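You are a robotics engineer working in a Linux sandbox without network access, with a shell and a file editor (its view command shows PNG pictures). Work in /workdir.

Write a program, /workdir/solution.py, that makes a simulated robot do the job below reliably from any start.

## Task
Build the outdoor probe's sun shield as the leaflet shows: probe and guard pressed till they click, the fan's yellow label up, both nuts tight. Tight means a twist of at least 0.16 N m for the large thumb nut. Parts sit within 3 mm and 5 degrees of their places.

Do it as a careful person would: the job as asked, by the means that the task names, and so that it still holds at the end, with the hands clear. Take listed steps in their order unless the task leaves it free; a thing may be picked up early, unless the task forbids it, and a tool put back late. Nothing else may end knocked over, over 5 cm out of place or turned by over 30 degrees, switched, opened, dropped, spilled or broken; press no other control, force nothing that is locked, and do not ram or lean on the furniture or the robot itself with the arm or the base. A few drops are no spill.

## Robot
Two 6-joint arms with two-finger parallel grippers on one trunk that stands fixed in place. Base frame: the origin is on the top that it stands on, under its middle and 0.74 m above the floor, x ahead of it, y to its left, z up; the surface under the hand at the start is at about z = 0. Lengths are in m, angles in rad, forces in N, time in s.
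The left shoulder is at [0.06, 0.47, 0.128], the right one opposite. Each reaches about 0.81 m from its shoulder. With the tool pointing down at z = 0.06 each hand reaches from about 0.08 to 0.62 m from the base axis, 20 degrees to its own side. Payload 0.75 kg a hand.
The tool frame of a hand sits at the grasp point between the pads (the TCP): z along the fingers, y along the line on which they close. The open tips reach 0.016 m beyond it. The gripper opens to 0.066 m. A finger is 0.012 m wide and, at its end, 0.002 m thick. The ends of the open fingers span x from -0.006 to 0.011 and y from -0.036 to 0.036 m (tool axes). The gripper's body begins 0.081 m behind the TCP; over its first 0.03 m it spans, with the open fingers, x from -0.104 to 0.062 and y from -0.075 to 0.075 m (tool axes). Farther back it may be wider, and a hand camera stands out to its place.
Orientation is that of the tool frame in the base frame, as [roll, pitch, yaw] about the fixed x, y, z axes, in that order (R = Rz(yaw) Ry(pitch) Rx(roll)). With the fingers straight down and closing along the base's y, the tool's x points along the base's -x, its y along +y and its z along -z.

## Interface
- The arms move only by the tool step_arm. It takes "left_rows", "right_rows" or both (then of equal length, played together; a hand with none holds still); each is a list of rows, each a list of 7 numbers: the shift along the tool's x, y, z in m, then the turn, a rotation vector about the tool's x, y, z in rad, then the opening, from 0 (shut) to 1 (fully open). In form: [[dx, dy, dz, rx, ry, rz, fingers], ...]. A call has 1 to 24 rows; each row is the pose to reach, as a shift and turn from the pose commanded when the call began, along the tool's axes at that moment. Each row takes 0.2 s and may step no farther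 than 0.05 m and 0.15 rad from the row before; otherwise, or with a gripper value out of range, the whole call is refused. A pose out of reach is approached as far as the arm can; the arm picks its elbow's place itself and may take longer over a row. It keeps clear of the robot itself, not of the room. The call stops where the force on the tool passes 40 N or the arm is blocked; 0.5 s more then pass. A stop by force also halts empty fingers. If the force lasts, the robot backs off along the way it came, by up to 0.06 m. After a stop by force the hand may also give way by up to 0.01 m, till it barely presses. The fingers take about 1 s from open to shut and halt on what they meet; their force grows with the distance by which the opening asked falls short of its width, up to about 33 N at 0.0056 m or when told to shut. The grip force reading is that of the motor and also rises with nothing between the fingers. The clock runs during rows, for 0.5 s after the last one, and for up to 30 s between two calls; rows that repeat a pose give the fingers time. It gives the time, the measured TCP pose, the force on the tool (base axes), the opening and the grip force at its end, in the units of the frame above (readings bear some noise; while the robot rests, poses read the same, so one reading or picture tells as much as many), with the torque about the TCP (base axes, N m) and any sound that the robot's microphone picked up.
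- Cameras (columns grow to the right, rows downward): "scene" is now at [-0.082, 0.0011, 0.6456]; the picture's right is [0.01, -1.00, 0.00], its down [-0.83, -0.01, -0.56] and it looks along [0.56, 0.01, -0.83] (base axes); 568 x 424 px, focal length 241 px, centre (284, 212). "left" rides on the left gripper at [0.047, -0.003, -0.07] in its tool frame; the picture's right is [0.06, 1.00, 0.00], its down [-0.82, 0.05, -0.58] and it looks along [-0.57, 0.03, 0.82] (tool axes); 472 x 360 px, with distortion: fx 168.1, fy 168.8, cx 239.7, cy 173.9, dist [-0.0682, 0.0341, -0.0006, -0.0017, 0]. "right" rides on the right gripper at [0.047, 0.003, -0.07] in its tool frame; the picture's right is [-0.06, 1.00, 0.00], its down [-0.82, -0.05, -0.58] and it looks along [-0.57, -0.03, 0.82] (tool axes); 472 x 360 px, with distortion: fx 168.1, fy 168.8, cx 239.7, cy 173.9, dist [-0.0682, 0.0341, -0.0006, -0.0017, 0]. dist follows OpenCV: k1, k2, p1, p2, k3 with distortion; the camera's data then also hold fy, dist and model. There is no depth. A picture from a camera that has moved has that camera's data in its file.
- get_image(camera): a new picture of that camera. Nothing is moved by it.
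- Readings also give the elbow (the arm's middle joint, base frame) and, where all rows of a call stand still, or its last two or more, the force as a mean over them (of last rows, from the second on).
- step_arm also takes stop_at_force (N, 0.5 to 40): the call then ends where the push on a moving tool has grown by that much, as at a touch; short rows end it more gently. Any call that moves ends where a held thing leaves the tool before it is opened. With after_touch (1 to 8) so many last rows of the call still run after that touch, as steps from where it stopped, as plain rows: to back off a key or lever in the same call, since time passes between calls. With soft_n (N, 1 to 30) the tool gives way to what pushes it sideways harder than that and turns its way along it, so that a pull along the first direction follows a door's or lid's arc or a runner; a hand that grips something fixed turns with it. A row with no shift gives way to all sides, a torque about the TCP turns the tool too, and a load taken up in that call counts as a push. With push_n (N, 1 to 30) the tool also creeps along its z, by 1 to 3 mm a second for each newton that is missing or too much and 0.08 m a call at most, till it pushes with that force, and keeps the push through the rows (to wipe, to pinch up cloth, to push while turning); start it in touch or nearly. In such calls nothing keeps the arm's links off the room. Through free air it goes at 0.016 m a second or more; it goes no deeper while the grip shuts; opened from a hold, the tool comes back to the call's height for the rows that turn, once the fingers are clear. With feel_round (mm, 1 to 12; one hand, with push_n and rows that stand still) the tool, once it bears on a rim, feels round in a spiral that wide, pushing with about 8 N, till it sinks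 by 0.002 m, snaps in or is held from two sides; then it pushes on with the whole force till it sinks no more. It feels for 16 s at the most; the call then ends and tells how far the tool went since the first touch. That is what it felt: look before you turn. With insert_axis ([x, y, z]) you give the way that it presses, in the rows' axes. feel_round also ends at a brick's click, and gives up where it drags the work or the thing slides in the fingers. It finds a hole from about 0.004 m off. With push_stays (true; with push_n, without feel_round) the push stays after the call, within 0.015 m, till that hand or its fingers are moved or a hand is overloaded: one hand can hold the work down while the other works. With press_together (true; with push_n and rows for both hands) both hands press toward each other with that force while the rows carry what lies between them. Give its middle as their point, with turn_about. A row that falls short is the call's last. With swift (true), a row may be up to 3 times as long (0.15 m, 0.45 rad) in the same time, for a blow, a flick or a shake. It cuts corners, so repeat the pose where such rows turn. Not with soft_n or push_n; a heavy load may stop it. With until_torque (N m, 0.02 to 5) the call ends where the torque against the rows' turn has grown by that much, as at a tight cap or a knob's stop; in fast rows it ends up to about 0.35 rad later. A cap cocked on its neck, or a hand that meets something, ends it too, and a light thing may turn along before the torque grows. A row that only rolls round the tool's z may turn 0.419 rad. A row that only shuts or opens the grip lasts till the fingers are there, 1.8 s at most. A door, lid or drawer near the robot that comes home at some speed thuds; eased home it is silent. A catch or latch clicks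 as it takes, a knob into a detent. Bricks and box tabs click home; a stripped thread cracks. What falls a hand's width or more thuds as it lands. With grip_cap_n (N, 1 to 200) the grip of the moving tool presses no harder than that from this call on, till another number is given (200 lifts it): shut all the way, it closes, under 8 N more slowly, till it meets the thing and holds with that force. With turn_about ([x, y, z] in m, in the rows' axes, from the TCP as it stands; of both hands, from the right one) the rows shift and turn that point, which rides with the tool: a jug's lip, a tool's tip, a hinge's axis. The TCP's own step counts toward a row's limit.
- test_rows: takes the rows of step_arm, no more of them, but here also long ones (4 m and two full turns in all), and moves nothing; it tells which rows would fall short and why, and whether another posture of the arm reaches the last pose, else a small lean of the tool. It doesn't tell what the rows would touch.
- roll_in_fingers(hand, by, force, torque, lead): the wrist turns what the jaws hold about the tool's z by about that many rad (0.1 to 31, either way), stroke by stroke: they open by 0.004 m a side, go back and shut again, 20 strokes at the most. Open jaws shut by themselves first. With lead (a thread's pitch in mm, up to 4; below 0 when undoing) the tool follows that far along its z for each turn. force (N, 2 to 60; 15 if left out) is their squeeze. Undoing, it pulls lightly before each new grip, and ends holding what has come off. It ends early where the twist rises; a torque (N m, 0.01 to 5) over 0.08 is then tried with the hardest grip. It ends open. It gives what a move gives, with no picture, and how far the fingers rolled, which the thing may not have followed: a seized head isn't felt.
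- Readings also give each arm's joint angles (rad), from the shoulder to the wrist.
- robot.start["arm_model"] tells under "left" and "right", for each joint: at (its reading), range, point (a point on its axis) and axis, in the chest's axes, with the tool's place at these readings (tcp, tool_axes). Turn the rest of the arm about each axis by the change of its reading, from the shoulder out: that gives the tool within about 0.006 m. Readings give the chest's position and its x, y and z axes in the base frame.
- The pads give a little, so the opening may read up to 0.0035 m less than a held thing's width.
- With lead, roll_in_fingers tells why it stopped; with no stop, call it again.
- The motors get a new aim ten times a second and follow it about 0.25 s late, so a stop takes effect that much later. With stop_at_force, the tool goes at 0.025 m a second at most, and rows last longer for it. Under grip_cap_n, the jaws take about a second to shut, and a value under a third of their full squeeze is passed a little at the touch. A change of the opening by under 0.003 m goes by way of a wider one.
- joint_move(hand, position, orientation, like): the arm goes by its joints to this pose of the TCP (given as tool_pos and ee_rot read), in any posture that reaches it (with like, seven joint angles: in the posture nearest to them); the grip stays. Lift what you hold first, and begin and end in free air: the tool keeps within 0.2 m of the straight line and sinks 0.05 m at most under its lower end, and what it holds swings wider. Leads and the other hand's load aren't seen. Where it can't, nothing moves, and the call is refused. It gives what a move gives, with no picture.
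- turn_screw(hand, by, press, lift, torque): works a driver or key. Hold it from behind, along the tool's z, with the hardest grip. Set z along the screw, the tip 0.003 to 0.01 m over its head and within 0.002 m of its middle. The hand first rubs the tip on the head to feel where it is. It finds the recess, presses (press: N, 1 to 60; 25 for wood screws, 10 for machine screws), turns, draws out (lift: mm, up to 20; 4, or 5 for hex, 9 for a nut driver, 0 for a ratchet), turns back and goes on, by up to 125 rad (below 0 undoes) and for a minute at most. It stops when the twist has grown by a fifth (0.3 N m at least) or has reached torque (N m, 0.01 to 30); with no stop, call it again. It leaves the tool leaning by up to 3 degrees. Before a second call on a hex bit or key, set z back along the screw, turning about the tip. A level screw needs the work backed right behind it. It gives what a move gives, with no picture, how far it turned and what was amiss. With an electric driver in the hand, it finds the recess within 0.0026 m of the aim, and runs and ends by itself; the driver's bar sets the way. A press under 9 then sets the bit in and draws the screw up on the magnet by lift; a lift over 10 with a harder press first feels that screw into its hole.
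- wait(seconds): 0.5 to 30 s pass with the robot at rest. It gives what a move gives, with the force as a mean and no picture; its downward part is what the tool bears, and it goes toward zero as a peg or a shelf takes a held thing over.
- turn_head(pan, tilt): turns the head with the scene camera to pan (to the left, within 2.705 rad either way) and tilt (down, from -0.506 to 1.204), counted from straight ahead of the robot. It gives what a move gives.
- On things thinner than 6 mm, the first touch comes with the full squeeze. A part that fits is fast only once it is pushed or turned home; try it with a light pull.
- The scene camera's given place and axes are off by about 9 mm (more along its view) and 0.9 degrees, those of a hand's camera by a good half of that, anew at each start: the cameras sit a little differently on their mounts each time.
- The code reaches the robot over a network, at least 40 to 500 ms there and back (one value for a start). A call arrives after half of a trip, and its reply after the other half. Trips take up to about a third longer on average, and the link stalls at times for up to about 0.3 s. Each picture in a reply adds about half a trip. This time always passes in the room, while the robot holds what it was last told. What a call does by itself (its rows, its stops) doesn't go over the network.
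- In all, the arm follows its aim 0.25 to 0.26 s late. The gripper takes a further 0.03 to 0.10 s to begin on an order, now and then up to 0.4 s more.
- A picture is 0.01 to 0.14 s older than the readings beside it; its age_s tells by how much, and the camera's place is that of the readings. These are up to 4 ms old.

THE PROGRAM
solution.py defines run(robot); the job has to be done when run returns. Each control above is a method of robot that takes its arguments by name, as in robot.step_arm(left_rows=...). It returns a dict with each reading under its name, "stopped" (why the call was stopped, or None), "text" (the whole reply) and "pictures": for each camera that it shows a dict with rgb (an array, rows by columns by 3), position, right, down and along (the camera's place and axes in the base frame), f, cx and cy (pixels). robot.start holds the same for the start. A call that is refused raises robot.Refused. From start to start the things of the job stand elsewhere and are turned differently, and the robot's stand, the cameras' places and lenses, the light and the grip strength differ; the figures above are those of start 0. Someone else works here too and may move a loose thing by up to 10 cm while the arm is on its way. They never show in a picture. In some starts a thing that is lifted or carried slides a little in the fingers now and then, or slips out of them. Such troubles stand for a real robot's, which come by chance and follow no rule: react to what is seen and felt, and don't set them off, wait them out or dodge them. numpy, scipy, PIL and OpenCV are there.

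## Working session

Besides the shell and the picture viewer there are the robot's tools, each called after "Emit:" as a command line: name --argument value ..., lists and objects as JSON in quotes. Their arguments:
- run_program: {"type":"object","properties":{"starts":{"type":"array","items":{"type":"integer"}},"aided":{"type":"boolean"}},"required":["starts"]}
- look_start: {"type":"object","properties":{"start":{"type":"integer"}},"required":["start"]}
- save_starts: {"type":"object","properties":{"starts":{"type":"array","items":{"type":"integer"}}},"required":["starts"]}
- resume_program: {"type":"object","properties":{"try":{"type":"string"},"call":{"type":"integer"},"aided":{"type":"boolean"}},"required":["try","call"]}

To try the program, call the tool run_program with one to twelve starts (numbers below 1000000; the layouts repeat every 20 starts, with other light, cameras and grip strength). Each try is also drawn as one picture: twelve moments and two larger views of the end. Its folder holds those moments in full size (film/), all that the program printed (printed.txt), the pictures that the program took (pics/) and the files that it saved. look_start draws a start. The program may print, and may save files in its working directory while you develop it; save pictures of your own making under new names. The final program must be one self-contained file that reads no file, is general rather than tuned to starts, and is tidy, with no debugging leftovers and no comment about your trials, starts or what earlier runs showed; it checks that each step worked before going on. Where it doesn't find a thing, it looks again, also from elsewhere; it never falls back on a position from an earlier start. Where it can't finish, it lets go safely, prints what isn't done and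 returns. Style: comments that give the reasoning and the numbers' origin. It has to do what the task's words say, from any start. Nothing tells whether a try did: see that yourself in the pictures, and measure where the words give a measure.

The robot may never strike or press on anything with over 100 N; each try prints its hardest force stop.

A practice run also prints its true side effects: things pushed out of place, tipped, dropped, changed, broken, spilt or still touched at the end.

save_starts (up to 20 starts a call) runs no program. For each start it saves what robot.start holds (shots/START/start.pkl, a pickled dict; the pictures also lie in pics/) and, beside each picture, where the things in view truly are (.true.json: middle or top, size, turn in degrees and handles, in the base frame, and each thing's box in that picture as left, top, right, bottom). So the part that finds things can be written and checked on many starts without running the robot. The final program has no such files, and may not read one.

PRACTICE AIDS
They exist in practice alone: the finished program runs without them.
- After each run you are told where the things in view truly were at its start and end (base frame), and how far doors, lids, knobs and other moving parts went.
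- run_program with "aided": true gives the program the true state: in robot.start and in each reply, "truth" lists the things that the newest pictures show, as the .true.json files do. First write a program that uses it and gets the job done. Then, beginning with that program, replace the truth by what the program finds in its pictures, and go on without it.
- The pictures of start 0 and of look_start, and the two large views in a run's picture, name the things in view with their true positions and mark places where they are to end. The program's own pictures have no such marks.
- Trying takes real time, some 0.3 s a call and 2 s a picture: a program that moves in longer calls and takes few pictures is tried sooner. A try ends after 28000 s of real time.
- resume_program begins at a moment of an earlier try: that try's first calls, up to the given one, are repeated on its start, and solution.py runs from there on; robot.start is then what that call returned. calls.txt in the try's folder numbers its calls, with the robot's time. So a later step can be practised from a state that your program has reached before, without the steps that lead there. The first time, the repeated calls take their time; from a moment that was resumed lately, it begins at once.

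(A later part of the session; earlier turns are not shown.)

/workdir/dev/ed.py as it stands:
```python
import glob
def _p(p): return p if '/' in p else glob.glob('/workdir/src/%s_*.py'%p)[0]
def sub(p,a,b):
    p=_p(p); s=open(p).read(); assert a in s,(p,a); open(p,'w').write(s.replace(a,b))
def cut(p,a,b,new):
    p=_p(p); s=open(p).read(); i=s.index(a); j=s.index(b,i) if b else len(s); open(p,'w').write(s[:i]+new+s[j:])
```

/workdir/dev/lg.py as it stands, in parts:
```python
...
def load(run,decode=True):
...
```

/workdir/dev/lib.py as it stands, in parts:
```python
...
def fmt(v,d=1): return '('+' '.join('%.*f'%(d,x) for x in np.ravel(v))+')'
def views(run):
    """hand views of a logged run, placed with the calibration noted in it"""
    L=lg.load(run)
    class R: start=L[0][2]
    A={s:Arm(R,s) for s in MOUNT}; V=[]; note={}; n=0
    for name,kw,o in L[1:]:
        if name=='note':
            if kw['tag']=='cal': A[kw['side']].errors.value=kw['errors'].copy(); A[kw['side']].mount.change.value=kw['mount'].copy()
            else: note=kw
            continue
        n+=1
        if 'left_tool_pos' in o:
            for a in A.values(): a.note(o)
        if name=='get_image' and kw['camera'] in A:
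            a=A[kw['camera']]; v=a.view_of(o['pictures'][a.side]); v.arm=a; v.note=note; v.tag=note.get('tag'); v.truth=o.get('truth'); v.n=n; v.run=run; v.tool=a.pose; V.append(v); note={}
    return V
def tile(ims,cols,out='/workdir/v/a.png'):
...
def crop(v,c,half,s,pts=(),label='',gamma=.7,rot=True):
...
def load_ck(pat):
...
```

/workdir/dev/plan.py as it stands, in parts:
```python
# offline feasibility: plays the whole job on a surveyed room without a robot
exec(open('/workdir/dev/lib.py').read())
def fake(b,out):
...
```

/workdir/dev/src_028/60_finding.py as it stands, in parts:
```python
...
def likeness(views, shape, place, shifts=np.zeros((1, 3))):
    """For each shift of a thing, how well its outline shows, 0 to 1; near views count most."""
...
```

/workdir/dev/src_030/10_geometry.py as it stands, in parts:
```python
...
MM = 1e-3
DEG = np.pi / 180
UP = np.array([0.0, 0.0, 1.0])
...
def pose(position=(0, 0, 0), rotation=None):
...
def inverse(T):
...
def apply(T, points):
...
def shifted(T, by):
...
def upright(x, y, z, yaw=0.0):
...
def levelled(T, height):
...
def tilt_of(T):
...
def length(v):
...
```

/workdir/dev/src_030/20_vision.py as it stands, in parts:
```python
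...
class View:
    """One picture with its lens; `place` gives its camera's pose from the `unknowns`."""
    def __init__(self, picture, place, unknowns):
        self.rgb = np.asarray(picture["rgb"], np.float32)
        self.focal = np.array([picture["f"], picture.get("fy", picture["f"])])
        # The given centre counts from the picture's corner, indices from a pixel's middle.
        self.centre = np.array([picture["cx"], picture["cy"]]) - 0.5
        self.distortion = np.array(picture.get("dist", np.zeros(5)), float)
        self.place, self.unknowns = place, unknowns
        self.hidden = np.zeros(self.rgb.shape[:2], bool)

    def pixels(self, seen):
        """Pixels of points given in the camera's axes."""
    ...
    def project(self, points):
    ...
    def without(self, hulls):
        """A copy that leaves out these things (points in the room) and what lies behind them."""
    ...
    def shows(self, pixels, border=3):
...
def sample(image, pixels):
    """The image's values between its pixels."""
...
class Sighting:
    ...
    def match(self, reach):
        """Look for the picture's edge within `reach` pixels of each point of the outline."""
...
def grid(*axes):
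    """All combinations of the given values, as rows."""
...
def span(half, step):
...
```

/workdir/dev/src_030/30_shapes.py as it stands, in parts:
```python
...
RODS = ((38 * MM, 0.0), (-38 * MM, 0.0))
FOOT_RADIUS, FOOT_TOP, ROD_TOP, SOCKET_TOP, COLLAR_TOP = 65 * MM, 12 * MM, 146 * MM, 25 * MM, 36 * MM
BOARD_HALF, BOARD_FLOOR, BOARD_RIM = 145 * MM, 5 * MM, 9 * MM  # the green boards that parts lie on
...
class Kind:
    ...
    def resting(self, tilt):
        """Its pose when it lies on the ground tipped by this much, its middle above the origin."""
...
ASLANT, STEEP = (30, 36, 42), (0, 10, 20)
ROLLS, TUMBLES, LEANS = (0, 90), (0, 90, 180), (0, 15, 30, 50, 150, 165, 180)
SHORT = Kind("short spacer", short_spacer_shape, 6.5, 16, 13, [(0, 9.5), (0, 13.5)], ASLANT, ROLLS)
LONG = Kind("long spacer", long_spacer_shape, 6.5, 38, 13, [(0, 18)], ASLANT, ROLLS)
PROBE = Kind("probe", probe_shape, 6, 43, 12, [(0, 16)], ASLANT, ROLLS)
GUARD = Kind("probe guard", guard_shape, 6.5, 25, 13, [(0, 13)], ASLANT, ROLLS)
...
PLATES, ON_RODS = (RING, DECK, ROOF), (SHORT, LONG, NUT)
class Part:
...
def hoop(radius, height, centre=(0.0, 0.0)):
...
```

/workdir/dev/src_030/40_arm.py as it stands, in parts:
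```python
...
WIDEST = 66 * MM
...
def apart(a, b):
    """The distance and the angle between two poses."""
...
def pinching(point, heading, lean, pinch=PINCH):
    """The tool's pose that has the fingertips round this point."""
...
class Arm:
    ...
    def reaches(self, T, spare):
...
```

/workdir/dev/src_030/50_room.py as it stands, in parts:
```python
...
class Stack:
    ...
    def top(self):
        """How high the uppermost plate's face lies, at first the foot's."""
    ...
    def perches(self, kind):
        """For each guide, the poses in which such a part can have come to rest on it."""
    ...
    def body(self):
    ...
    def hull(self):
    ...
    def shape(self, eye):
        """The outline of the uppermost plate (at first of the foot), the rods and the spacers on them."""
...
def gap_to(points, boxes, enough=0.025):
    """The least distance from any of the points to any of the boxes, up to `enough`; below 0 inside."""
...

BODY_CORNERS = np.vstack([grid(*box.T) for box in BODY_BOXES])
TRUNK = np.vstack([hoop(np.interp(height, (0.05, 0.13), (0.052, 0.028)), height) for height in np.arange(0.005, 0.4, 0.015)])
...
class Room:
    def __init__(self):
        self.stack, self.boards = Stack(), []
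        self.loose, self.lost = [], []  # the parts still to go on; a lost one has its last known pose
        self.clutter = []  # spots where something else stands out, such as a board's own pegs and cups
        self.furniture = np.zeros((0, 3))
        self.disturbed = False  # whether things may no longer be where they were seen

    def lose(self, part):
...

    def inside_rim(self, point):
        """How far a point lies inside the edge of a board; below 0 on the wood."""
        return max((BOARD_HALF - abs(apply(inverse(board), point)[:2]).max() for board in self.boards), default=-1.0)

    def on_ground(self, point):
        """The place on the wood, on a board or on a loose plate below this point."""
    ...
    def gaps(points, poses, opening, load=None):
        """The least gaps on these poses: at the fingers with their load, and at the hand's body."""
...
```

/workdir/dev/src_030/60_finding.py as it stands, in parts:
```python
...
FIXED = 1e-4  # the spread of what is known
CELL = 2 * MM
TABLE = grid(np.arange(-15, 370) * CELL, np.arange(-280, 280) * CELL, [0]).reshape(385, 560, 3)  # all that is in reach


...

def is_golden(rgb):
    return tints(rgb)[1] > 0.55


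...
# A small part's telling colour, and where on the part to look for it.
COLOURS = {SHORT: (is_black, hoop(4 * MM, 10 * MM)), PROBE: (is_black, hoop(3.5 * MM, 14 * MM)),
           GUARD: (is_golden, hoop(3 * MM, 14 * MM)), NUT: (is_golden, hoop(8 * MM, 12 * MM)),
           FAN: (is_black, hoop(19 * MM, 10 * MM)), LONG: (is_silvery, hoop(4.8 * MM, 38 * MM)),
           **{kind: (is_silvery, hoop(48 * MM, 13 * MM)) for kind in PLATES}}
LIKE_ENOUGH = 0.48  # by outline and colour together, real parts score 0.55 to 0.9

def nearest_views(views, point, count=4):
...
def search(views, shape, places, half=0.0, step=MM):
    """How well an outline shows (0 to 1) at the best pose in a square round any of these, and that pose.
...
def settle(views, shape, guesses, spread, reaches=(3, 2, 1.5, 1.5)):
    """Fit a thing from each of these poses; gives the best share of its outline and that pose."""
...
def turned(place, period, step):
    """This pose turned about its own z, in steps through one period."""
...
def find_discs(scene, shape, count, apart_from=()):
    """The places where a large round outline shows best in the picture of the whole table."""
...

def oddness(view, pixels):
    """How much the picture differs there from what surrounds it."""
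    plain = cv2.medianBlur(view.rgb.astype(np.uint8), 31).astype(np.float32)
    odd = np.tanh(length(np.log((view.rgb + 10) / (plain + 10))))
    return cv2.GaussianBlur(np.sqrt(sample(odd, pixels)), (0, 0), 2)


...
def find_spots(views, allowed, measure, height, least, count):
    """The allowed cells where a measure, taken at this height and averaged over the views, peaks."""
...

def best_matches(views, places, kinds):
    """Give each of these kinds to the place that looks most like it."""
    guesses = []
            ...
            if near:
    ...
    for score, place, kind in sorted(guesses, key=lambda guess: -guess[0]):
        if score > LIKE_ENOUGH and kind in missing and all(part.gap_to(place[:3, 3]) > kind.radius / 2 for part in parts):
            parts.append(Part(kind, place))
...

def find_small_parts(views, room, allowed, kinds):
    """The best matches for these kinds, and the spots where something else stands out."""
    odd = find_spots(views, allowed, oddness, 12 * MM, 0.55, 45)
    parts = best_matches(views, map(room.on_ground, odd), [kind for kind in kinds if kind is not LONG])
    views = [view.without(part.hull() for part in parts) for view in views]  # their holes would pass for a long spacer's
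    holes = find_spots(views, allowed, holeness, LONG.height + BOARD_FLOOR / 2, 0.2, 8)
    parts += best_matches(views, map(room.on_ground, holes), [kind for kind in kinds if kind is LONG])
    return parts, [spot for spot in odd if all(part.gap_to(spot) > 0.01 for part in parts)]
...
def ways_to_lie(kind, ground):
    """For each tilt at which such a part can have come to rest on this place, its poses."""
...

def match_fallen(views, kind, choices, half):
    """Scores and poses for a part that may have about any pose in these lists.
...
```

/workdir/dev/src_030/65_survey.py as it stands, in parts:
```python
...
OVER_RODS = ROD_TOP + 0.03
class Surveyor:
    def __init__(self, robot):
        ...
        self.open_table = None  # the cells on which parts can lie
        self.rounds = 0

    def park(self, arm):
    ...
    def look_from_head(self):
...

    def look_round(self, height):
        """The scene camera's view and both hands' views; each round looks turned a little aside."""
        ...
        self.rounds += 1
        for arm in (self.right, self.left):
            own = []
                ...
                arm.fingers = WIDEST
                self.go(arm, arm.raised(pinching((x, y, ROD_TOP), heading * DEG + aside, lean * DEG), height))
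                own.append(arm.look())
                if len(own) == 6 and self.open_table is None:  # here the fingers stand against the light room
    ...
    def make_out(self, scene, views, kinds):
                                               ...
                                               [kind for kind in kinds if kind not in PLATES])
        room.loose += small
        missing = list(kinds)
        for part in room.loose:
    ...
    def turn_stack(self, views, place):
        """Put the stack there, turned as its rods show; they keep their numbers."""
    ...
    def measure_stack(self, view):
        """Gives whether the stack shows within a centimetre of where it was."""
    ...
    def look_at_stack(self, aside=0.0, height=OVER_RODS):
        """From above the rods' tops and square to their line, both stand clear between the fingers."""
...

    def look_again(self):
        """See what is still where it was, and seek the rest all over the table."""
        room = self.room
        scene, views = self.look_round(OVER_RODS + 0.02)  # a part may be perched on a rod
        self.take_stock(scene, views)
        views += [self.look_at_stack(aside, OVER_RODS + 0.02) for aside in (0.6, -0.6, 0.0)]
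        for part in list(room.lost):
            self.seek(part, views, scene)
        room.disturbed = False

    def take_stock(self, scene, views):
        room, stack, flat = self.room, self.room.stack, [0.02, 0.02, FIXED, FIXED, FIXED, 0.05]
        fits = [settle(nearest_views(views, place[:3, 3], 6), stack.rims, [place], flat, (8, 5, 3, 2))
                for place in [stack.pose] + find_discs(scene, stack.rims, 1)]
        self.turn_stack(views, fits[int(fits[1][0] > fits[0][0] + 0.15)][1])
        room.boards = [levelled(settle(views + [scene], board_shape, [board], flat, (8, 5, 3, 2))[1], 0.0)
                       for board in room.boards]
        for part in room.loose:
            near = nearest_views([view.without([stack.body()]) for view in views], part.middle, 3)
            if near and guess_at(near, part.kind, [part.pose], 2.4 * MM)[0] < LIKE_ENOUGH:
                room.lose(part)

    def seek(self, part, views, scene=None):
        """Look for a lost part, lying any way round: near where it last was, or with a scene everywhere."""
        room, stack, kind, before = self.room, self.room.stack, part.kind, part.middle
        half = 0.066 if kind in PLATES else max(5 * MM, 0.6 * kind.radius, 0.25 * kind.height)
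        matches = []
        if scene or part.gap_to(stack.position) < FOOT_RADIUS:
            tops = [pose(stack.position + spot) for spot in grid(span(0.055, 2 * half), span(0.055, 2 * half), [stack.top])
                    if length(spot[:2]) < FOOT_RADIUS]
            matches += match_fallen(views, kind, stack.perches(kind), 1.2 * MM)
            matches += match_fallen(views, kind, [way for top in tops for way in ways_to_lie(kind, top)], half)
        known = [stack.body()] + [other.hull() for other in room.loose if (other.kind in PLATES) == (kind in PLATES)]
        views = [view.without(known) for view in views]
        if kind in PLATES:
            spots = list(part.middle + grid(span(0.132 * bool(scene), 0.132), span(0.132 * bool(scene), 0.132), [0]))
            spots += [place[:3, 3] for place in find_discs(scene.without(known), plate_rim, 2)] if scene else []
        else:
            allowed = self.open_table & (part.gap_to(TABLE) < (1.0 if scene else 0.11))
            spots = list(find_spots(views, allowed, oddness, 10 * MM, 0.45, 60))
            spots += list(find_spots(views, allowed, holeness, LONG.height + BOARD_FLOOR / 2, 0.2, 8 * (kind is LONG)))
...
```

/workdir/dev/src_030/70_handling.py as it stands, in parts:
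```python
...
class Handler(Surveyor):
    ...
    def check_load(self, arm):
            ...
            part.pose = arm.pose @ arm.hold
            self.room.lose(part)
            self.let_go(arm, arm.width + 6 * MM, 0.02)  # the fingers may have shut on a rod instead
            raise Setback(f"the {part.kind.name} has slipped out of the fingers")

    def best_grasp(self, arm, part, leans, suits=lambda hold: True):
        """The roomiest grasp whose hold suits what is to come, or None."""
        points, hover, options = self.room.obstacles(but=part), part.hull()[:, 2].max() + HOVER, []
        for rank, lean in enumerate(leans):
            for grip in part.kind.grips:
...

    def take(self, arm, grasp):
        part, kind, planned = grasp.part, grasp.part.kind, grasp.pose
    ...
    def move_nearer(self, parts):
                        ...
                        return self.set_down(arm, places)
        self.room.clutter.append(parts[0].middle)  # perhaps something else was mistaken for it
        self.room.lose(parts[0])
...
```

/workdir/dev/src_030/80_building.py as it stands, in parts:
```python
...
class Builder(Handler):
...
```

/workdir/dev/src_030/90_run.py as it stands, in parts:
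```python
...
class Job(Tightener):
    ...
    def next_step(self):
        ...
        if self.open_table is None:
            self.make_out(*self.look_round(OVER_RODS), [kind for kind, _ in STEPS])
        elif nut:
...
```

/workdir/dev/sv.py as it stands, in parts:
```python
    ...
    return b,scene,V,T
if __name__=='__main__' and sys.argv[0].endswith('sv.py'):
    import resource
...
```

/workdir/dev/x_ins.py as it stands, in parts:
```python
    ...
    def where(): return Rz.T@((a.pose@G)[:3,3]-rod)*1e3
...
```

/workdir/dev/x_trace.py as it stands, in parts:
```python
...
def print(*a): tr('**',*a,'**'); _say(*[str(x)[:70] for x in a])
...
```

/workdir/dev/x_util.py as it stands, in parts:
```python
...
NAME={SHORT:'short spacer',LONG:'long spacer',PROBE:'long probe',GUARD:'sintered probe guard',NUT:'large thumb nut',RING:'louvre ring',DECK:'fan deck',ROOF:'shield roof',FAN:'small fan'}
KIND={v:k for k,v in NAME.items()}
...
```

```bash
cd /workdir; export OMP_NUM_THREADS=1; python - <<'E'
exec(open('dev/ed.py').read())
sub('30',"= 65 * MM, 12 * MM, 146","= 65 * MM, 16 * MM, 146")
sub('30',"ROLLS, TUMBLES, LEANS = (0, 90), (0, 90, 180),","ROLLS, TUMBLES, LEANS = (0, 90), (0, 20, 90, 180),")
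sub('60','''def is_golden''','''def is_dark(rgb):
    return rgb.max(-1) < 90  # a black part's gloss lifts it to about 80


def is_golden''')
sub('60',"SHORT: (is_black, hoop(4 * MM, 10 * MM)), PROBE: (is_black,","SHORT: (is_dark, hoop(4 * MM, 10 * MM)), PROBE: (is_dark,")
cut('60',"def oddness","def best_matches",'''def oddness(view, points):
    """How much the picture differs there from what surrounds it."""
    plain = cv2.medianBlur(view.rgb.astype(np.uint8), 31).astype(np.float32)
    odd = np.tanh(length(np.log((view.rgb + 10) / (plain + 10))))
    return cv2.GaussianBlur(np.sqrt(sample(odd, view.project(points))), (0, 0), 2)


def holeness(view, points):
    """How much it looks like a dark hole in a bright ring: a long spacer's sides mirror the table."""
    ring = (abs(length(grid(span(3, 1), span(3, 1))) - 4.8 * MM / CELL) < 0.5).reshape(7, 7).astype(np.uint8)
    blue = sample(view.rgb[..., 2].copy(), view.project(points))
    return np.clip((cv2.erode(blue, ring) - blue) / 60, 0, 1)


def newness(view, points):
    """How far the picture lies outside what the earlier one from there showed within a pixel."""
    now = sample(np.log(view.rgb + 10), view.project(points))
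    before, then = np.log(view.earlier.rgb + 10), view.earlier.project(points)
    low, high = (sample(bound(before, np.ones((3, 3))), then) for bound in (cv2.erode, cv2.dilate))
    return np.tanh(8 * length(now - np.clip(now, low, high))) * view.earlier.shows(then)


def plan_of(views, measure, height):
    """For each cell of the table, a measure taken at this height; the nearer a view, the more it counts."""
    points, total, weights = TABLE + UP * height, np.zeros(TABLE.shape[:2]), 1e-9
    for view in views:
        seen = apply(inverse(view.place()), points)
        weight = view.shows(view.pixels(seen)) * (seen[..., 2] > 0.04) / (seen ** 2).sum(-1)
        total, weights = total + weight * measure(view, points), weights + weight
    return total / weights


def under(plan, part):
    """The mean of a plan over the inner part of what a part covers."""
    cells = ((part.middle + 0.65 * (part.hull() - part.middle) - TABLE[0, 0]) / CELL)[:, :2]
    return ndimage.map_coordinates(plan, cells.T, order=1).mean()


def peaks_of(plan, allowed, least, count):
    peaks = (plan == ndimage.maximum_filter(plan, 9)) & (plan > least) & allowed
    return list(TABLE[peaks][np.argsort(-plan[peaks])[:count]])


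def odd_spots(views, allowed):
    return peaks_of(plan_of(views, oddness, 12 * MM), allowed, 0.55, 45)


def long_spacer_spots(views, allowed):
    return peaks_of(plan_of(views, holeness, LONG.height + BOARD_FLOOR / 2), allowed, 0.2, 8)


def guess_at(views, kind, places, half):
    """How much what lies near one of these poses looks like a part of this kind, and its pose if so."""
    score, place = search(views, kind.shape, places, half, max(1.2 * MM, min(kind.radius / 10, half)))
    has_colour, patch = COLOURS[kind]
    shares = [(has_colour(sample(view.rgb, pixels)) & view.shows(pixels)).mean()
              for view in views for pixels in [view.project(apply(place, patch))]]
    return score + 0.3 * np.average(shares, weights=[apart(view.place(), place)[0] ** -2 for view in views]), place


''')
sub('60',"if score > LIKE_ENOUGH and kind in missing","if score > FAINTLY_LIKE and kind in missing")
sub('60',"LIKE_ENOUGH = 0.48  # by outline and colour together, real parts score 0.55 to 0.9",
"# By outline and colour together most parts score 0.6 to 1, a far one 0.4, and other things up to 0.55.\nFAINTLY_LIKE, SURELY_LIKE = 0.3, 0.6")
sub('60',"odd = find_spots(views, allowed, oddness, 12 * MM, 0.55, 45)","odd = odd_spots(views, allowed)")
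sub('60',"    holes = find_spots(views, allowed, holeness, LONG.height + BOARD_FLOOR / 2, 0.2, 8)\n    parts += best_matches(views, map(room.on_ground, holes), [kind for kind in kinds if kind is LONG])",
"    parts += best_matches(views, map(room.on_ground, long_spacer_spots(views, allowed)), [LONG] * kinds.count(LONG))")
cut('60',"def match_fallen",None,'''def match_fallen(views, kind, choices, half, odds):
    """Scores and parts, for one that may have about any pose in these lists.

    Each of the best guesses is fitted as it lies, and also free to lean on something, which is rarer.
    """
    def rated(score, place):
        return score + odds(Part(kind, place)), Part(kind, place)

    guesses, matches = [], []
    for places in choices:
        near = nearest_views(views, Part(kind, places[0]).middle)
        if len(near) > 1:
            guesses.append((*rated(*guess_at(near, kind, places, half)), near))
    for _, guess, near in sorted(guesses, key=lambda guess: -guess[0])[:10]:
        for rarity, rise, tilt in ((0.0, FIXED, FIXED), (0.04, 4 * MM, 0.2)):
            place = settle(near, kind.shape, [guess.pose], [5 * MM, 5 * MM, rise, tilt, tilt, 0.15],
                           (8, 6, 4, 3, 2, 1.5) if kind in PLATES else (3, 2.5, 2, 1.5))[1]
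            score, place = guess_at(near, kind, turned(place, kind.period * (kind in PLATES), 3 * DEG), 0.0)
            matches.append(rated(score - rarity, place))
    return matches
''')
sub('20',"        self.hidden = np.zeros(self.rgb.shape[:2], bool)\n","        self.hidden = np.zeros(self.rgb.shape[:2], bool)\n        self.earlier = None  # a view from about the same place, to tell what has changed\n")
sub('50',"        self.furniture = np.zeros((0, 3))\n","        self.ruled_out = []  # spots where a part seemed to be and was not\n        self.furniture = np.zeros((0, 3))\n        self.changes = np.zeros(TABLE.shape[:2])  # for each cell, how new it looked at the last look round\n")
sub('50',"    def inside_rim",'''    def odds(self, part):
        """What speaks for a part being just so, in the measure of its likeness.

        What has fallen or was moved makes its place look new; what is not new stands upright.
        """
        others = self.loose + [Part(other.kind, self.stack.pose @ other.pose) for other in self.stack.fitted]
        taken = any(length(other.middle - part.middle) < 9 * MM and (other.kind in PLATES) == (part.kind in PLATES)
                    for other in others)
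        return (0.5 * min(under(self.changes, part), 0.6) - 0.02 * part.tipped - 0.03 * (tilt_of(part.pose) > 45 * DEG)
                - 0.25 * sum(length(spot - part.middle) < 0.012 for spot in self.ruled_out) - taken)

    def inside_rim''')
sub('60','''CELL = 2 * MM
TABLE = grid(np.arange(-15, 370) * CELL, np.arange(-280, 280) * CELL, [0]).reshape(385, 560, 3)  # all that is in reach
''','')
sub('50',"BODY_CORNERS =",'''CELL = 2 * MM
TABLE = grid(np.arange(-15, 370) * CELL, np.arange(-280, 280) * CELL, [0]).reshape(385, 560, 3)  # all that is in reach
BODY_CORNERS =''')
sub('65',"        self.rounds = 0\n","        self.first_views, self.stack_view = [], None  # the table at first, and the stack before the part in hand\n        self.rounds = 0  # how often the table was searched for the part in hand\n")
cut('65',"    def look_round","        for arm in (self.right",'''    def look_round(self, aside=0.0):
        """The scene camera's view, and both hands' views turned aside by this much."""
        scene, views = self.look_from_head(), []
''')
sub('65',"lean * DEG), height))\n                own","lean * DEG), OVER_RODS))\n                own")
sub('65',"        room.loose += small\n","        room.loose, self.first_views = room.loose + small, views\n")
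cut('65',"    def look_again",None,'''    def look_again(self):
        """See what is still where it was, and seek the rest all over the table, each time from elsewhere."""
        room = self.room
        scene, views = self.look_round((0.0, 0.3, -0.3)[self.rounds % 3])
        self.rounds += 1
        self.find_stack_and_boards(scene, views)
        views += [self.look_at_stack(aside, OVER_RODS + 0.02 * bool(aside)) for aside in (0.6, -0.6, 0.0)]
        self.take_stock(views)
        for part in list(room.lost):
            self.seek(part, views, scene)
        room.disturbed = False

    def find_stack_and_boards(self, scene, views):
        room, stack, flat = self.room, self.room.stack, [0.02, 0.02, FIXED, FIXED, FIXED, 0.05]
        fits = [settle(nearest_views(views, place[:3, 3], 6), stack.rims, [place], flat, (8, 5, 3, 2))
                for place in [stack.pose] + find_discs(scene, stack.rims, 1)]
        self.turn_stack(views, fits[int(fits[1][0] > fits[0][0] + 0.15)][1])
        room.boards = [levelled(settle(views + [scene], board_shape, [board], flat, (8, 5, 3, 2))[1], 0.0)
                       for board in room.boards]

    def take_stock(self, views):
        """Note where table and stack (in the last view) have changed, and which parts have gone from there."""
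        room, stack = self.room, self.room.stack
        for view, earlier in zip(views, self.first_views):
            view.earlier = earlier
        views[-1].earlier = self.stack_view or views[-1]
        beside = [view.without([stack.body()]) for view in views[:len(self.first_views)]]
        room.changes = np.where(length(TABLE - stack.position) < FOOT_RADIUS,
                                plan_of(views[-1:], newness, stack.top + 7 * MM), plan_of(beside, newness, 9 * MM))
        for part in room.loose:
            near = nearest_views(beside, part.middle, 3)
            if near and under(room.changes, part) > 0.3 and guess_at(near, part.kind, [part.pose], 2.4 * MM)[0] < SURELY_LIKE:
                room.lose(part)

    def on_stack(self, kind, views, half):
        """Matches for a part on a rod, in the middle or anywhere on top."""
        stack = self.room.stack
        tops = [pose(stack.position + spot) for spot in grid(span(0.055, 2 * half), span(0.055, 2 * half), [stack.top])
                if length(spot[:2]) < FOOT_RADIUS]
        return (match_fallen(views, kind, stack.perches(kind), 1.2 * MM, lambda part: 0.15)
                + match_fallen(views, kind, [way for top in tops for way in ways_to_lie(kind, top)], half, self.room.odds))

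    def on_table(self, part, views, scene, half):
        room, kind = self.room, part.kind
        known = [room.stack.body()] + [other.hull() for other in room.loose if (other.kind in PLATES) == (kind in PLATES)]
        views, standing = [view.without(known) for view in views], []
        if kind in PLATES:
            steps = span(2 * half * bool(scene), 2 * half)
            spots = list(part.middle + grid(steps, steps, [0]))
            spots += [place[:3, 3] for place in find_discs(scene.without(known), plate_rim, 2)] if scene else []
        else:
            allowed = self.open_table & (part.gap_to(TABLE) < (1.0 if scene else 0.11))
            standing = (long_spacer_spots if kind is LONG else odd_spots)(views, allowed)
            new = cv2.GaussianBlur(room.changes, (0, 0), 2) if scene else 1.0
            spots = [part.middle] + peaks_of(new * plan_of(views, oddness, 9 * MM), allowed, 0.1, 25)
        ways = [way for spot in spots for way in ways_to_lie(kind, room.on_ground(spot))]
        ways += [ways_to_lie(kind, room.on_ground(spot))[0] for spot in standing]
        return match_fallen(views, kind, ways, half, room.odds)

    def seek(self, part, views, scene=None):
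        """Look for a lost part, lying any way round: near where it last was, or with a scene everywhere.

        From afar the best match is worth a closer look; from close by it has to be a good one.
        """
        room, kind = self.room, part.kind
        half = 0.066 if kind in PLATES else max(5 * MM, 0.6 * kind.radius, 0.25 * kind.height)
        matches = self.on_table(part, views, scene, half)
        if scene or part.gap_to(room.stack.position) < FOOT_RADIUS:
            matches += self.on_stack(kind, views, half)
        score, found = max(matches, key=lambda match: match[0], default=(0, None))
        if score < (FAINTLY_LIKE if scene else SURELY_LIKE):
            return False
        if length(found.middle - part.middle) > 0.02:
            part.failed, part.examined = [], False
        part.pose = found.pose
        room.lost.remove(part)
        room.loose.append(part)
        return True
''')
cut('70',"        room.lose(part)\n        if len(part.failed)","    def take",'''        room.lose(part)
        if len(part.failed) < 4 and self.seek(part, views):
            part.examined, room.disturbed = True, False
        else:  # perhaps something else was mistaken for it
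            room.ruled_out.append(part.middle)
            part.failed = part.failed[-1:]

''')
sub('70',"self.room.clutter.append(parts[0].middle)","self.room.ruled_out.append(parts[0].middle)")
sub('90',"self.look_round(OVER_RODS)","self.look_round()")
E
cat > dev/seek.py <<'E'
# offline: seek each displaced part of run 029 in the final survey, the others known
exec(open('/workdir/dev/lib.py').read())
_m=match_fallen; M=[]
def match_fallen(*a): r=_m(*a); M.extend(r); return r
def truths(L):
    T=[]
    for n,k,o in L:
        for t in o.get('truth') or []:
            if t['name'] in KIND and not any(u['name']==t['name'] and length(np.subtract(u['centre'],t['centre']))<.006 for u in T): T.append(t)
    return T
def tru(p): 
    c=[t for t in T if KIND[t['name']] is p.kind]
    return min(c,key=lambda t:length(t['centre']-p.middle)) if c else None
def there(p): return tru(p) and length(tru(p)['centre']-p.middle)<.011
def one(b,p,V,scene):
    M.clear(); t0=time.process_time(); ok=b.seek(p,V,scene); t=tru(p)
    def d(m): return '%.2f n%.2f %st%.0f'%(m[0]-b.room.odds(m[1]),under(b.room.changes,m[1]),fmt(m[1].middle*1e3,0),tilt_of(m[1].pose)/DEG) if m else '-'
    g=max([m for m in M if there(m[1])],key=lambda m:m[0],default=None); f=max([m for m in M if not there(m[1]) and not (g and length(g[1].middle-m[1].middle)<.02)],key=lambda m:m[0])
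    print('  %-7s'%NAME[p.kind].replace('large ','')[:7],'ok ' if there(p) else 'BAD',d(g),'T%d'%t['tilt'] if t else '','| false',d(f),flush=True)
if __name__=='__main__' and sys.argv[0].endswith('seek.py'):
 for run in sys.argv[1:]:
    old=load_ck(run+'/ck_*_a.pkl'); L=lg.load(run)
    class R: start=L[0][2]
    b=Builder(R); room=b.room; A=[v for v in views(run) if v.opening>.05]; V=A[-17:]; b.first_views=A[:16]; b.stack_view=A[16]; T=truths(L[-60:]); del A
    sp=[o['pictures']['scene'] for n,k,o in L if n=='get_image' and k['camera']=='scene'][-1]; del L
    scene=View(sp,lambda:old.head.pose,[old.head.change])
    room.boards=old.room.boards; room.stack.pose=old.room.stack.pose; room.loose=[Part(p.kind,p.pose) for p in old.room.loose]
    b.open_table=ndimage.binary_erosion(old.open_table,iterations=3)&(length(TABLE) > 0.056) & ((TABLE[..., 0] > 0.23) | (abs(TABLE[..., 1]) < 0.36))
    b.find_stack_and_boards(scene,V); b.take_stock(V); cv2.imwrite('/workdir/v/c%s.png'%run[-3:],(room.changes[::-1,::-1]*255).astype(np.uint8))
    print('==',run,'kept wrongly',[p.kind.name for p in room.loose if not there(p)],'lost wrongly',[p.kind.name for p in room.lost if there(p)])
    room.loose=[p for p in room.loose+room.lost if there(p)]; room.lost=[]; D=[]
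    for t in T:
        k=KIND[t['name']]
        if not any(tru(p) is t for p in room.loose):
            base=k.resting(t['tilt']*DEG); P=[u@base for u in turned(pose(t['centre']-Part(k,base).middle),2*np.pi,12*DEG)]; nv=nearest_views(V,np.array(t['centre']))
            if nv: D.append(Part(k,guess_at(nv,k,P,.007)[1]))
    for p in D:
        keep=list(room.loose); room.loose=keep+[q for q in D if q is not p]; q=Part(p.kind,shifted(levelled(p.pose,.15),(.03,.02,0))); room.lost=[q]; one(b,q,V,scene); room.loose=keep
E
(timeout 570 python dev/seek.py 029_start140 029_start141 > /tmp/o1 2>&1 &  timeout 570 python dev/seek.py 029_start144 029_start145 > /tmp/o2 2>&1; wait); cat /tmp/o1 /tmp/o2; python -c "
import cv2,numpy as np; cv2.imwrite('v/a.png',np.hstack([cv2.imread('v/c140.png'),cv2.imread('v/c144.png')]))"
```

```text
== 029_start140 kept wrongly [] lost wrongly []
  short s BAD - T0 | false 1.55 n0.67 (364 105 22)t90
  short s ok  1.93 n1.00 (83 -10 7)t90 T90 | false 0.55 n0.67 (364 105 22)t90
  small f ok  1.73 n0.99 (331 23 8)t2 T180 | false 0.37 n0.75 (368 97 36)t90
  long sp ok  1.82 n0.89 (142 -0 19)t0 T0 | false 0.63 n0.74 (263 358 25)t90
  long pr ok  1.59 n0.78 (366 107 44)t1 T0 | false 0.46 n0.83 (401 450 50)t28
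  sintere ok  1.70 n0.76 (292 81 6)t90 T89 | false 0.25 n0.74 (469 479 12)t90
  thumb n ok  1.77 n0.21 (367 69 147)t0 T0 | false 0.34 n0.79 (368 106 19)t21
  thumb n ok  1.88 n0.91 (160 39 7)t0 T0 | false 0.34 n0.79 (368 106 19)t21
== 029_start141 kept wrongly [] lost wrongly ['fan deck']
  louvre  ok  1.86 n0.79 (458 223 17)t168 T168 | false 0.44 n0.81 (450 218 36)t150
  short s ok  1.86 n0.76 (380 211 6)t90 T90 | false 0.53 n0.60 (420 295 26)t90
  short s ok  1.91 n0.96 (216 29 6)t90 T90 | false 0.53 n0.60 (420 295 26)t90
  small f ok  2.07 n0.94 (172 -16 10)t0 T0 | false 0.35 n0.31 (400 78 36)t90
  long sp ok  1.76 n0.61 (105 -193 19)t0 T0 | false 0.62 n0.72 (436 305 26)t90
  long sp BAD - T0 | false 1.62 n0.72 (436 305 26)t90
== 029_start144 kept wrongly [] lost wrongly []
  short s ok  2.05 n1.00 (167 -91 8)t0 T0 | false 0.58 n0.29 (364 97 17)t3
  small f ok  2.03 n1.00 (145 9 10)t0 T0 | false 0.29 n0.47 (376 62 26)t0
  long sp ok  1.52 n0.97 (280 -33 11)t90 T90 | false 0.53 n0.24 (389 415 38)t0
  long pr ok  1.73 n0.97 (121 -40 6)t90 T90 | false 0.55 n1.00 (131 -23 22)t0
  sintere ok  1.72 n0.96 (296 -75 12)t83 T89 | false 0.28 n0.40 (531 205 6)t90
== 029_start145 kept wrongly ['thumb nut'] lost wrongly []
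  small f ok  2.05 n0.97 (174 -20 10)t0 T4 | false 0.28 n0.57 (382 98 36)t90
  long sp ok  1.58 n0.46 (383 71 55)t0 T0 | false 0.57 n0.20 (270 392 24)t0
  long pr ok  1.71 n0.96 (497 128 6)t90 T90 | false 0.66 n0.73 (479 122 19)t25
  sintere ok  1.73 n0.68 (254 -160 12)t90 T89 | false 0.48 n0.95 (246 -197 14)t5
```

View /workdir/v/a.png

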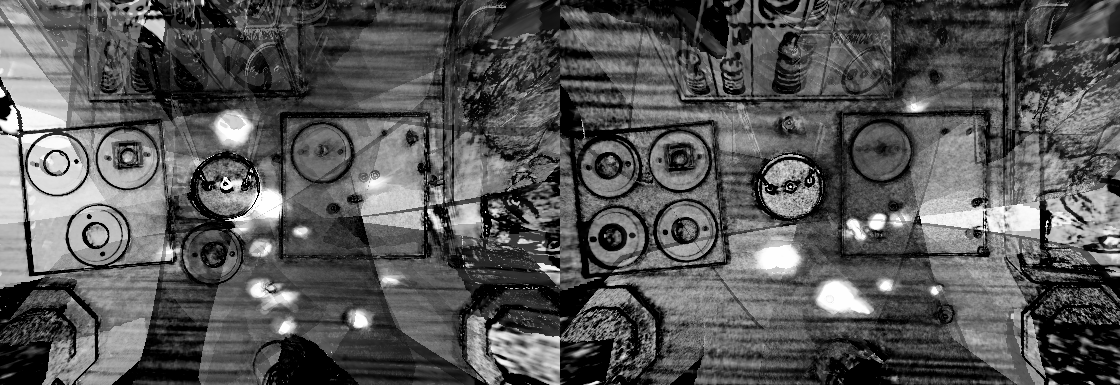

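```bash
cd /workdir; export OMP_NUM_THREADS=1; python - <<'E'
exec(open('dev/ed.py').read())
cut('60',"def newness","def plan_of",'''def newness(view, points):
    """How far the picture lies outside what the earlier one from there showed within a pixel."""
    pixels, then = view.project(points), view.earlier.project(points)
    now, before = sample(np.log(view.rgb + 10), pixels), np.log(view.earlier.rgb + 10)
    both = view.shows(pixels) & view.earlier.shows(then)
    now -= np.median((now - sample(before, then))[both], 0)  # exposure differs from picture to picture
    low, high = (sample(bound(before, np.ones((3, 3))), then) for bound in (cv2.erode, cv2.dilate))
    return np.tanh(8 * length(now - np.clip(now, low - 0.03, high + 0.03))) * both


''')
sub('dev/seek.py',"M.clear(); t0","M.clear(); keep=list(b.room.loose); t0")
sub('dev/seek.py',"t=tru(p)\n","t=tru(p); b.room.loose=keep\n")
sub('dev/seek.py',"'T%d'%t['tilt'] if t","'T%d'%t['tilt']+fmt(np.multiply(t['centre'],1e3),0)*(not g) if t")
E
cat > dev/seek2.py <<'E'
# offline: a real slip-out: run, call number at which the look round began
exec(open('/workdir/dev/seek.py').read())
for arg in sys.argv[1:]:
    run,n=arg.split(':'); n=int(n); b=load_ck(run+'/ck_*_%d_*.pkl'%n); L=[l for l in lg.load(run) if l[0]!='note']; room=b.room
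    A=[v for v in views(run) if v.opening>.05]; V=[v for v in A if v.n>n][:19]; b.first_views=A[:16]; b.stack_view=[v for v in A if v.n<n and v.tag=='look_at_stack'][-1]; T=truths(L[n:n+45]); del A
    scene=View([o['pictures']['scene'] for m,k,o in L[n:] if m=='get_image' and k['camera']=='scene'][0],lambda:b.head.pose,[b.head.change]); del L; room.ruled_out=[]
    b.find_stack_and_boards(scene,V); b.measure_stack(V[-1]); b.take_stock(V); cv2.imwrite('/workdir/v/c%s.png'%run[-3:],(room.changes[::-1,::-1]*255).astype(np.uint8)); print('==',run)
    for p in list(room.lost): one(b,p,V,scene)
E
(timeout 570 python dev/seek.py 029_start141 029_start146 > /tmp/o1 2>&1 &  timeout 570 python dev/seek2.py 030_start154:60 030_start150:691 030_start156:692 030_start162:662 > /tmp/o2 2>&1; wait); cat /tmp/o1 /tmp/o2; python -c "
import cv2,numpy as np; cv2.imwrite('v/a.png',np.hstack([cv2.imread('v/c154.png'),cv2.imread('v/c156.png')]))"
```

```text
== 029_start141 kept wrongly [] lost wrongly ['fan deck']
  louvre  ok  0.86 n0.77 (458 223 17)t168 T168 | false 0.44 n0.80 (450 218 36)t150
  short s ok  0.86 n0.75 (380 211 6)t90 T90 | false 0.53 n0.61 (418 295 26)t24
  short s ok  0.91 n0.96 (216 29 6)t90 T90 | false 0.53 n0.61 (418 295 26)t24
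  small f ok  1.07 n0.93 (172 -16 10)t0 T0 | false 0.33 n0.01 (400 85 52)t0
  long sp ok  0.76 n0.63 (105 -193 19)t0 T0 | false 0.62 n0.60 (436 305 26)t90
  long sp BAD - T0(455 -91 38) | false 0.62 n0.60 (436 305 26)t90
  sintere BAD 0.12 n0.79 (288 91 13)t0 T89 | false 0.28 n0.77 (435 312 25)t90
  thumb n ok  0.89 n0.92 (320 -207 12)t0 T0 | false 0.28 n0.56 (417 298 26)t0
  thumb n ok  0.92 n0.00 (400 50 147)t0 T0 | false 0.28 n0.96 (489 265 48)t33
== 029_start146 kept wrongly [] lost wrongly ['louvre ring', 'long spacer']
  short s ok  0.81 n0.87 (307 64 8)t0 T180 | false 0.59 n1.00 (225 106 23)t90
  small f ok  0.83 n0.94 (245 -58 15)t0 T6 | false 0.38 n0.64 (208 60 36)t90
  shield  ok  0.99 n0.98 (109 -107 14)t0 T0 | false 0.87 n0.98 (109 -107 -7)t177
  long sp ok  0.73 n0.88 (159 8 19)t0 T0 | false 0.52 n0.98 (167 88 19)t0
== 030_start154
  long pr ok  0.62 n0.87 (374 135 22)t90 T90 | false 0.56 n0.91 (361 125 37)t0
== 030_start150
  thumb n ok  1.78 n0.48 (378 76 141)t1 T0 | false 0.42 n0.78 (283 501 15)t43
== 030_start156
  thumb n ok  0.62 n0.78 (271 48 12)t90 T90 | false 0.37 n0.60 (284 497 15)t41
== 030_start162
  thumb n ok  0.81 n0.27 (242 -143 12)t0 T0 | false 0.32 n0.59 (284 479 16)t20
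```

View /workdir/v/a.png

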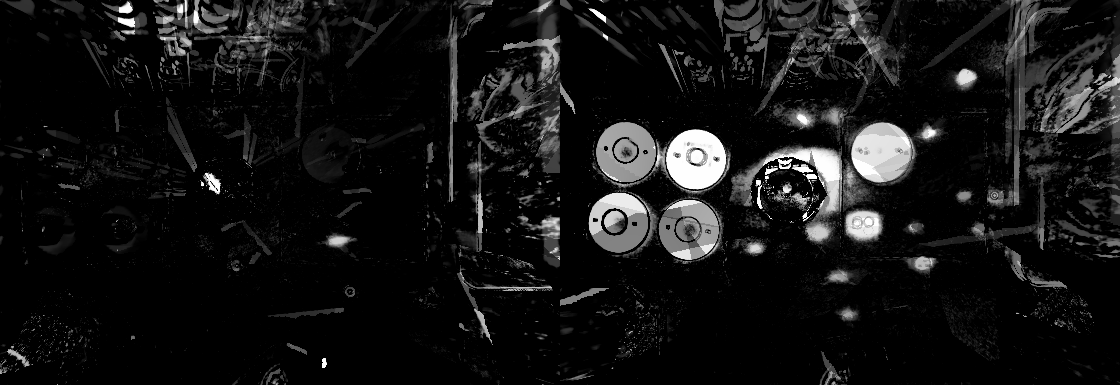

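```bash
cd /workdir; export OMP_NUM_THREADS=1; python - <<'E'
exec(open('/workdir/dev/seek.py').read())
V=[v for v in views('029_start141') if v.opening>.05][-17:]; T=truths(lg.load('029_start141',False)[-60:])
t=[t for t in T if 'guard' in t['name']][0]; print(t['centre'],t['tilt']); p=np.array(t['centre']); nv=nearest_views(V,p)
s,pl=guess_at(nv,GUARD,ways_to_lie(GUARD,pose(p*(1,1,0)))[1],.008); print(s,fmt(Part(GUARD,pl).middle*1e3))
I=[crop(v,v.project(p),35,3.5,[v.project(Part(GUARD,pl).shape(v.place()[:3,3])[:,:3])],label=str(v.n)) for v in nv]
print([fmt(sample(v.rgb,v.project(Part(GUARD,pl).middle)),0) for v in nv])
tile(I,4)
E
```

```text
[0.29, 0.094, 0.006] 89
0.7593844548412129 (293.6 91.6 6.5)
['(144 90 40)', '(150 100 46)']
```

View /workdir/v/a.png

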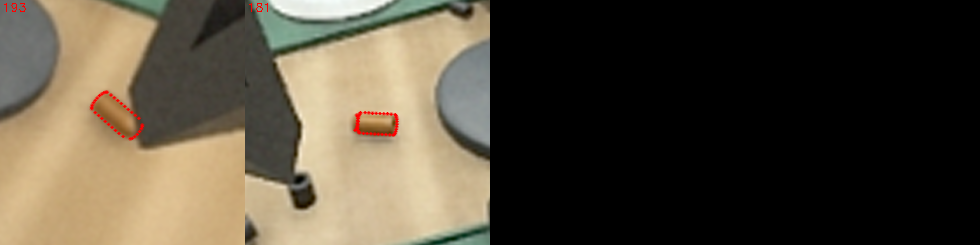

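```bash
cd /workdir; export OMP_NUM_THREADS=1; python - <<'E'
exec(open('/workdir/dev/lib.py').read())
V=[v for v in views('030_start154') if v.opening>.05][:16]; b=load_ck('030_start161/ck_*_18.pkl')
def cover(V):
    n=0
    for v in V:
        s=apply(inverse(v.place()),TABLE+UP*.008); n=n+v.shows(v.pixels(s),12)*(s[...,2]>.04)*(length(s)<.40)
    return n
for W in (V,[v.without([b.room.stack.body()]) for v in V]):
  n=cover(W)
  for i in range(345,30,-15): print('%3.0f'%(TABLE[i,0,0]*1e3),''.join(str(n[i,j]) if b.open_table[i,j] else ' ' for j in range(555,90,-8)))
E
```

```text
660 0000000000000                               2233333332222  
630 00000000001111                             2333334444444   
600 00111111222222                             4564455544443   
570 111111122233344                            6666655444422   
540 11111112224444433211122222223544444446566655556544444422   
510 01111111134444433311123344332354444456655443446654444322   
480 00011111124444433443233444433355433445555553445543322212   
450 0001111112333444444423455555456554565777666655553322221    
420 1121111112333333333322355555555666777777775545433322221    
390 12222211113333333333224444444457767777666554455333222222   
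360 2222222222233333333322334334456677677766654445443222222    
330 2222222222222333333211122244556677555666654331222222222    
300 2222222221111122222111111124465555555555443210111111111    
270 1111111111111112222111111122244555655665555521221111111    
240 1111111111111111133222222222322345777766555554322222222    
210             22222232222222223333456777777655533332222222   
180             222222222222222444555556777776544433322222222  
150             222222211222222445555555567764444432322222222  
120             222222211122223445554455555444444433222222222  
 90             222222111111223343433333333222223222322222222  
 60             211122111111122334223333322222232222232222221  
660 0000000000000                               2233333332222  
630 00000000001111                             2333334444444   
600 00111111222222                             4564455544443   
570 111111122233344                            6666655444422   
540 11111112224444433211111111112444444446566655556544444422   
510 01111111134444433311122233221244333335655443446654444322   
480 00011111124444433443232333322022322234444553445543322212   
450 0001111112333444444423433330000222254666555655553322221    
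420 1121111112333333333322343000000003456666665545433322221    
390 12222211113333333333223330000000016667666554455333222222   
360 2222222222233333333322223000000005566766654445443222222    
330 2222222222222333333211111120001666444666654331222222222    
300 2222222221111122222111111124465554445555443210111111111    
270 1111111111111112222111111122244555555665555521221111111    
240 1111111111111111133222222222322345777766555554322222222    
210             22222232222222223333456777777655533332222222   
180             222222222222222444555556777776544433322222222  
150             222222211222222445555555567764444432322222222  
120             222222211122223445554455555444444433222222222  
 90             222222111111223343433333333222223222322222222  
 60             211122111111122334223333322222232222232222221  
```

```bash
cd /workdir; export OMP_NUM_THREADS=1; python - <<'E'
exec(open('/workdir/dev/lib.py').read())
V=[v for v in views('030_start154') if v.opening>.05][:16]; b=load_ck('030_start161/ck_*_18.pkl'); body=b.room.stack.body()+(-.02,.01,0); c=b.room.stack.position+(-.02,.01,0)
P=TABLE[::5,::5][b.open_table[::5,::5]]; P=P[(P[:,0]>.08)&(P[:,0]<.53)&(P[:,1]<.48)&(length(P-c)>.075)]+UP*.008
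def cov(v):
    v=v.without([body]); s=apply(inverse(v.place()),P); return v.shows(v.pixels(s),12)*(s[...,2]>.04)*(length(s)<.36)*1
n=sum(map(cov,V)); C={}
for arm,v0 in ((b.right,V[0]),(b.left,V[8])):
    for x in np.arange(.16,.52,.04):
        for y in np.arange(-.32,.45,.04):
            for h in range(-180,180,30):
                T=pinching((x,y,OVER_RODS),h*DEG,12*DEG)
                if arm.reaches(shifted(T,UP*.02),.01) and b.room.gaps(np.vstack([TRUNK,b.room.furniture]),[T],WIDEST).min()>.024 and x<.47:
                    v=copy.copy(v0); v.place=lambda T=T,arm=arm:T@arm.mount.pose; C[arm.side,round(x,2),round(y,2),h]=cov(v)
val=np.array([0,5,8,9]+[9]*30); print(np.bincount(n))
for _ in range(4):
    k=max(C,key=lambda k:val[n+C[k]].sum()); n=n+C[k]; print(k[0],np.array(k[1:])*(100,100,1),np.bincount(n))
E
```

```text
[   9  559 1205  604  428  243  122   42]
left [ 32.0  28.0 120.0] [   9  283 1103  801  580  272  122   42]
right [ 28.0 -28.0  90.0] [   1  169  744 1199  556  309  165   69]
left [ 36.0  28.0 -120.0] [   0   37  631 1178  730  402  165   69]
left [ 36.0  32.0  30.0] [   0   27  415 1210  738  479  274   69]
```

```bash
cd /workdir; export OMP_NUM_THREADS=1; python dev/tr.py 030_start161 322 327 | cut -c1-200; grep -E "run_down|pull_t" runs/030_start153/trace.txt | sed 's/TRUE.*//; s/at_nut//' | cut -c5-110 | tr '\n' ';'; for r in runs/030*; do grep -c run_down $r/trace.txt; done | tr '\n' ' '
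```

```text
322 682 r 4 (518.6 -234.1 19.6) h-90 l20 o24.5 F (0 0 2) Tz-0.02 
323 684 r 4 (517.8 -234.6 13.1) h-90 l20 o24.5 F (1 1 1) Tz-0.02 
324 685 r 4 (517.3 -234.2 8.4) h-90 l20 o24.5 F (-0 -0 1) Tz-0.03 
325 691 r 1 (517.2 -233.6 8.2) h-90 l20 o15.5 F (-0 -0 5) Tz0.02 
326 692 r 1 (517.0 -233.5 8.1) h-90 l20 o24.5 F (-0 0 4) Tz0.01 
327 694 r 5 (515.6 -234.6 26.7) h-90 l20 o24.5 F (1 0 -3) Tz0.04 
run_down #589 stk94 98 v S1 S1 S0 <#609 stopped in row 3 (left hand): the held thing left the tool; the co;pull_tight #612 anc1 stk88 98 v(0.9 0.4 -5.1) r8/-3 p6 r5/5 r11/5 r10/3 r9/0 r5/3 r13/4 r5/5 r10/1 r10/2 r;run_down #639 stk82 98 v(0.1 0.1 -5.2) S0 S1 S1 <#664 tq> S1@2.6 True ;pull_tight #667 anc0 stk77 92 v(-0.7 -1.0 0.8) r2/2 p6 r10/6 r9/3 r21/10 r29/26 r35/27 p0 True ;run_down #723 stk80 92 v S4 False ;run_down #734 stk72(-5 -1 0) 91 v S3 S2 S2 S1 S2 <#762 tq> S10@1.6 True ;pull_tight #765 anc1 stk77(-6 1 0) 89 v(-1.3 -0.1 -3.8) r3/2 p6 r35/23 r22/23 r32/27 r29/22 r18/16 r11/10 ;run_down #794 stk75 91 v <#806 tq> S5@-2.5 True ;pull_tight #809 anc1 stk76(-2 1 0) 91 v r4/0 p6 r3/-1 r19/12 r45/31 p0 True ;pull_tight #829 stk77 92 v(-0.0 -0.4 -3.2) r5/1 p6 r25/20 r15/15 r12/4 r13/10 r15/8 r18/7 r16/7 r11/11 r19;run_down #854 stk78 93 v <#863 tq> S6@-2.5 True ;pull_tight #866 anc2 stk76(-2 3 0) 87 v r10/-1 p6 r17/17 r37/32 r38/29 r37/26 r31/18 r29/20 r26/15 r14/11 ;run_down #896 stk75 88 v <#906 tq> S0@-2.8 True ;pull_tight #909 anc1 stk77 88 v r7/0 p6 r20/16 r15/10 r9/-1 r9/6 r36/32 r46/40 p0 True ;7 6 4 12 7 0 2 0 7 6 
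```

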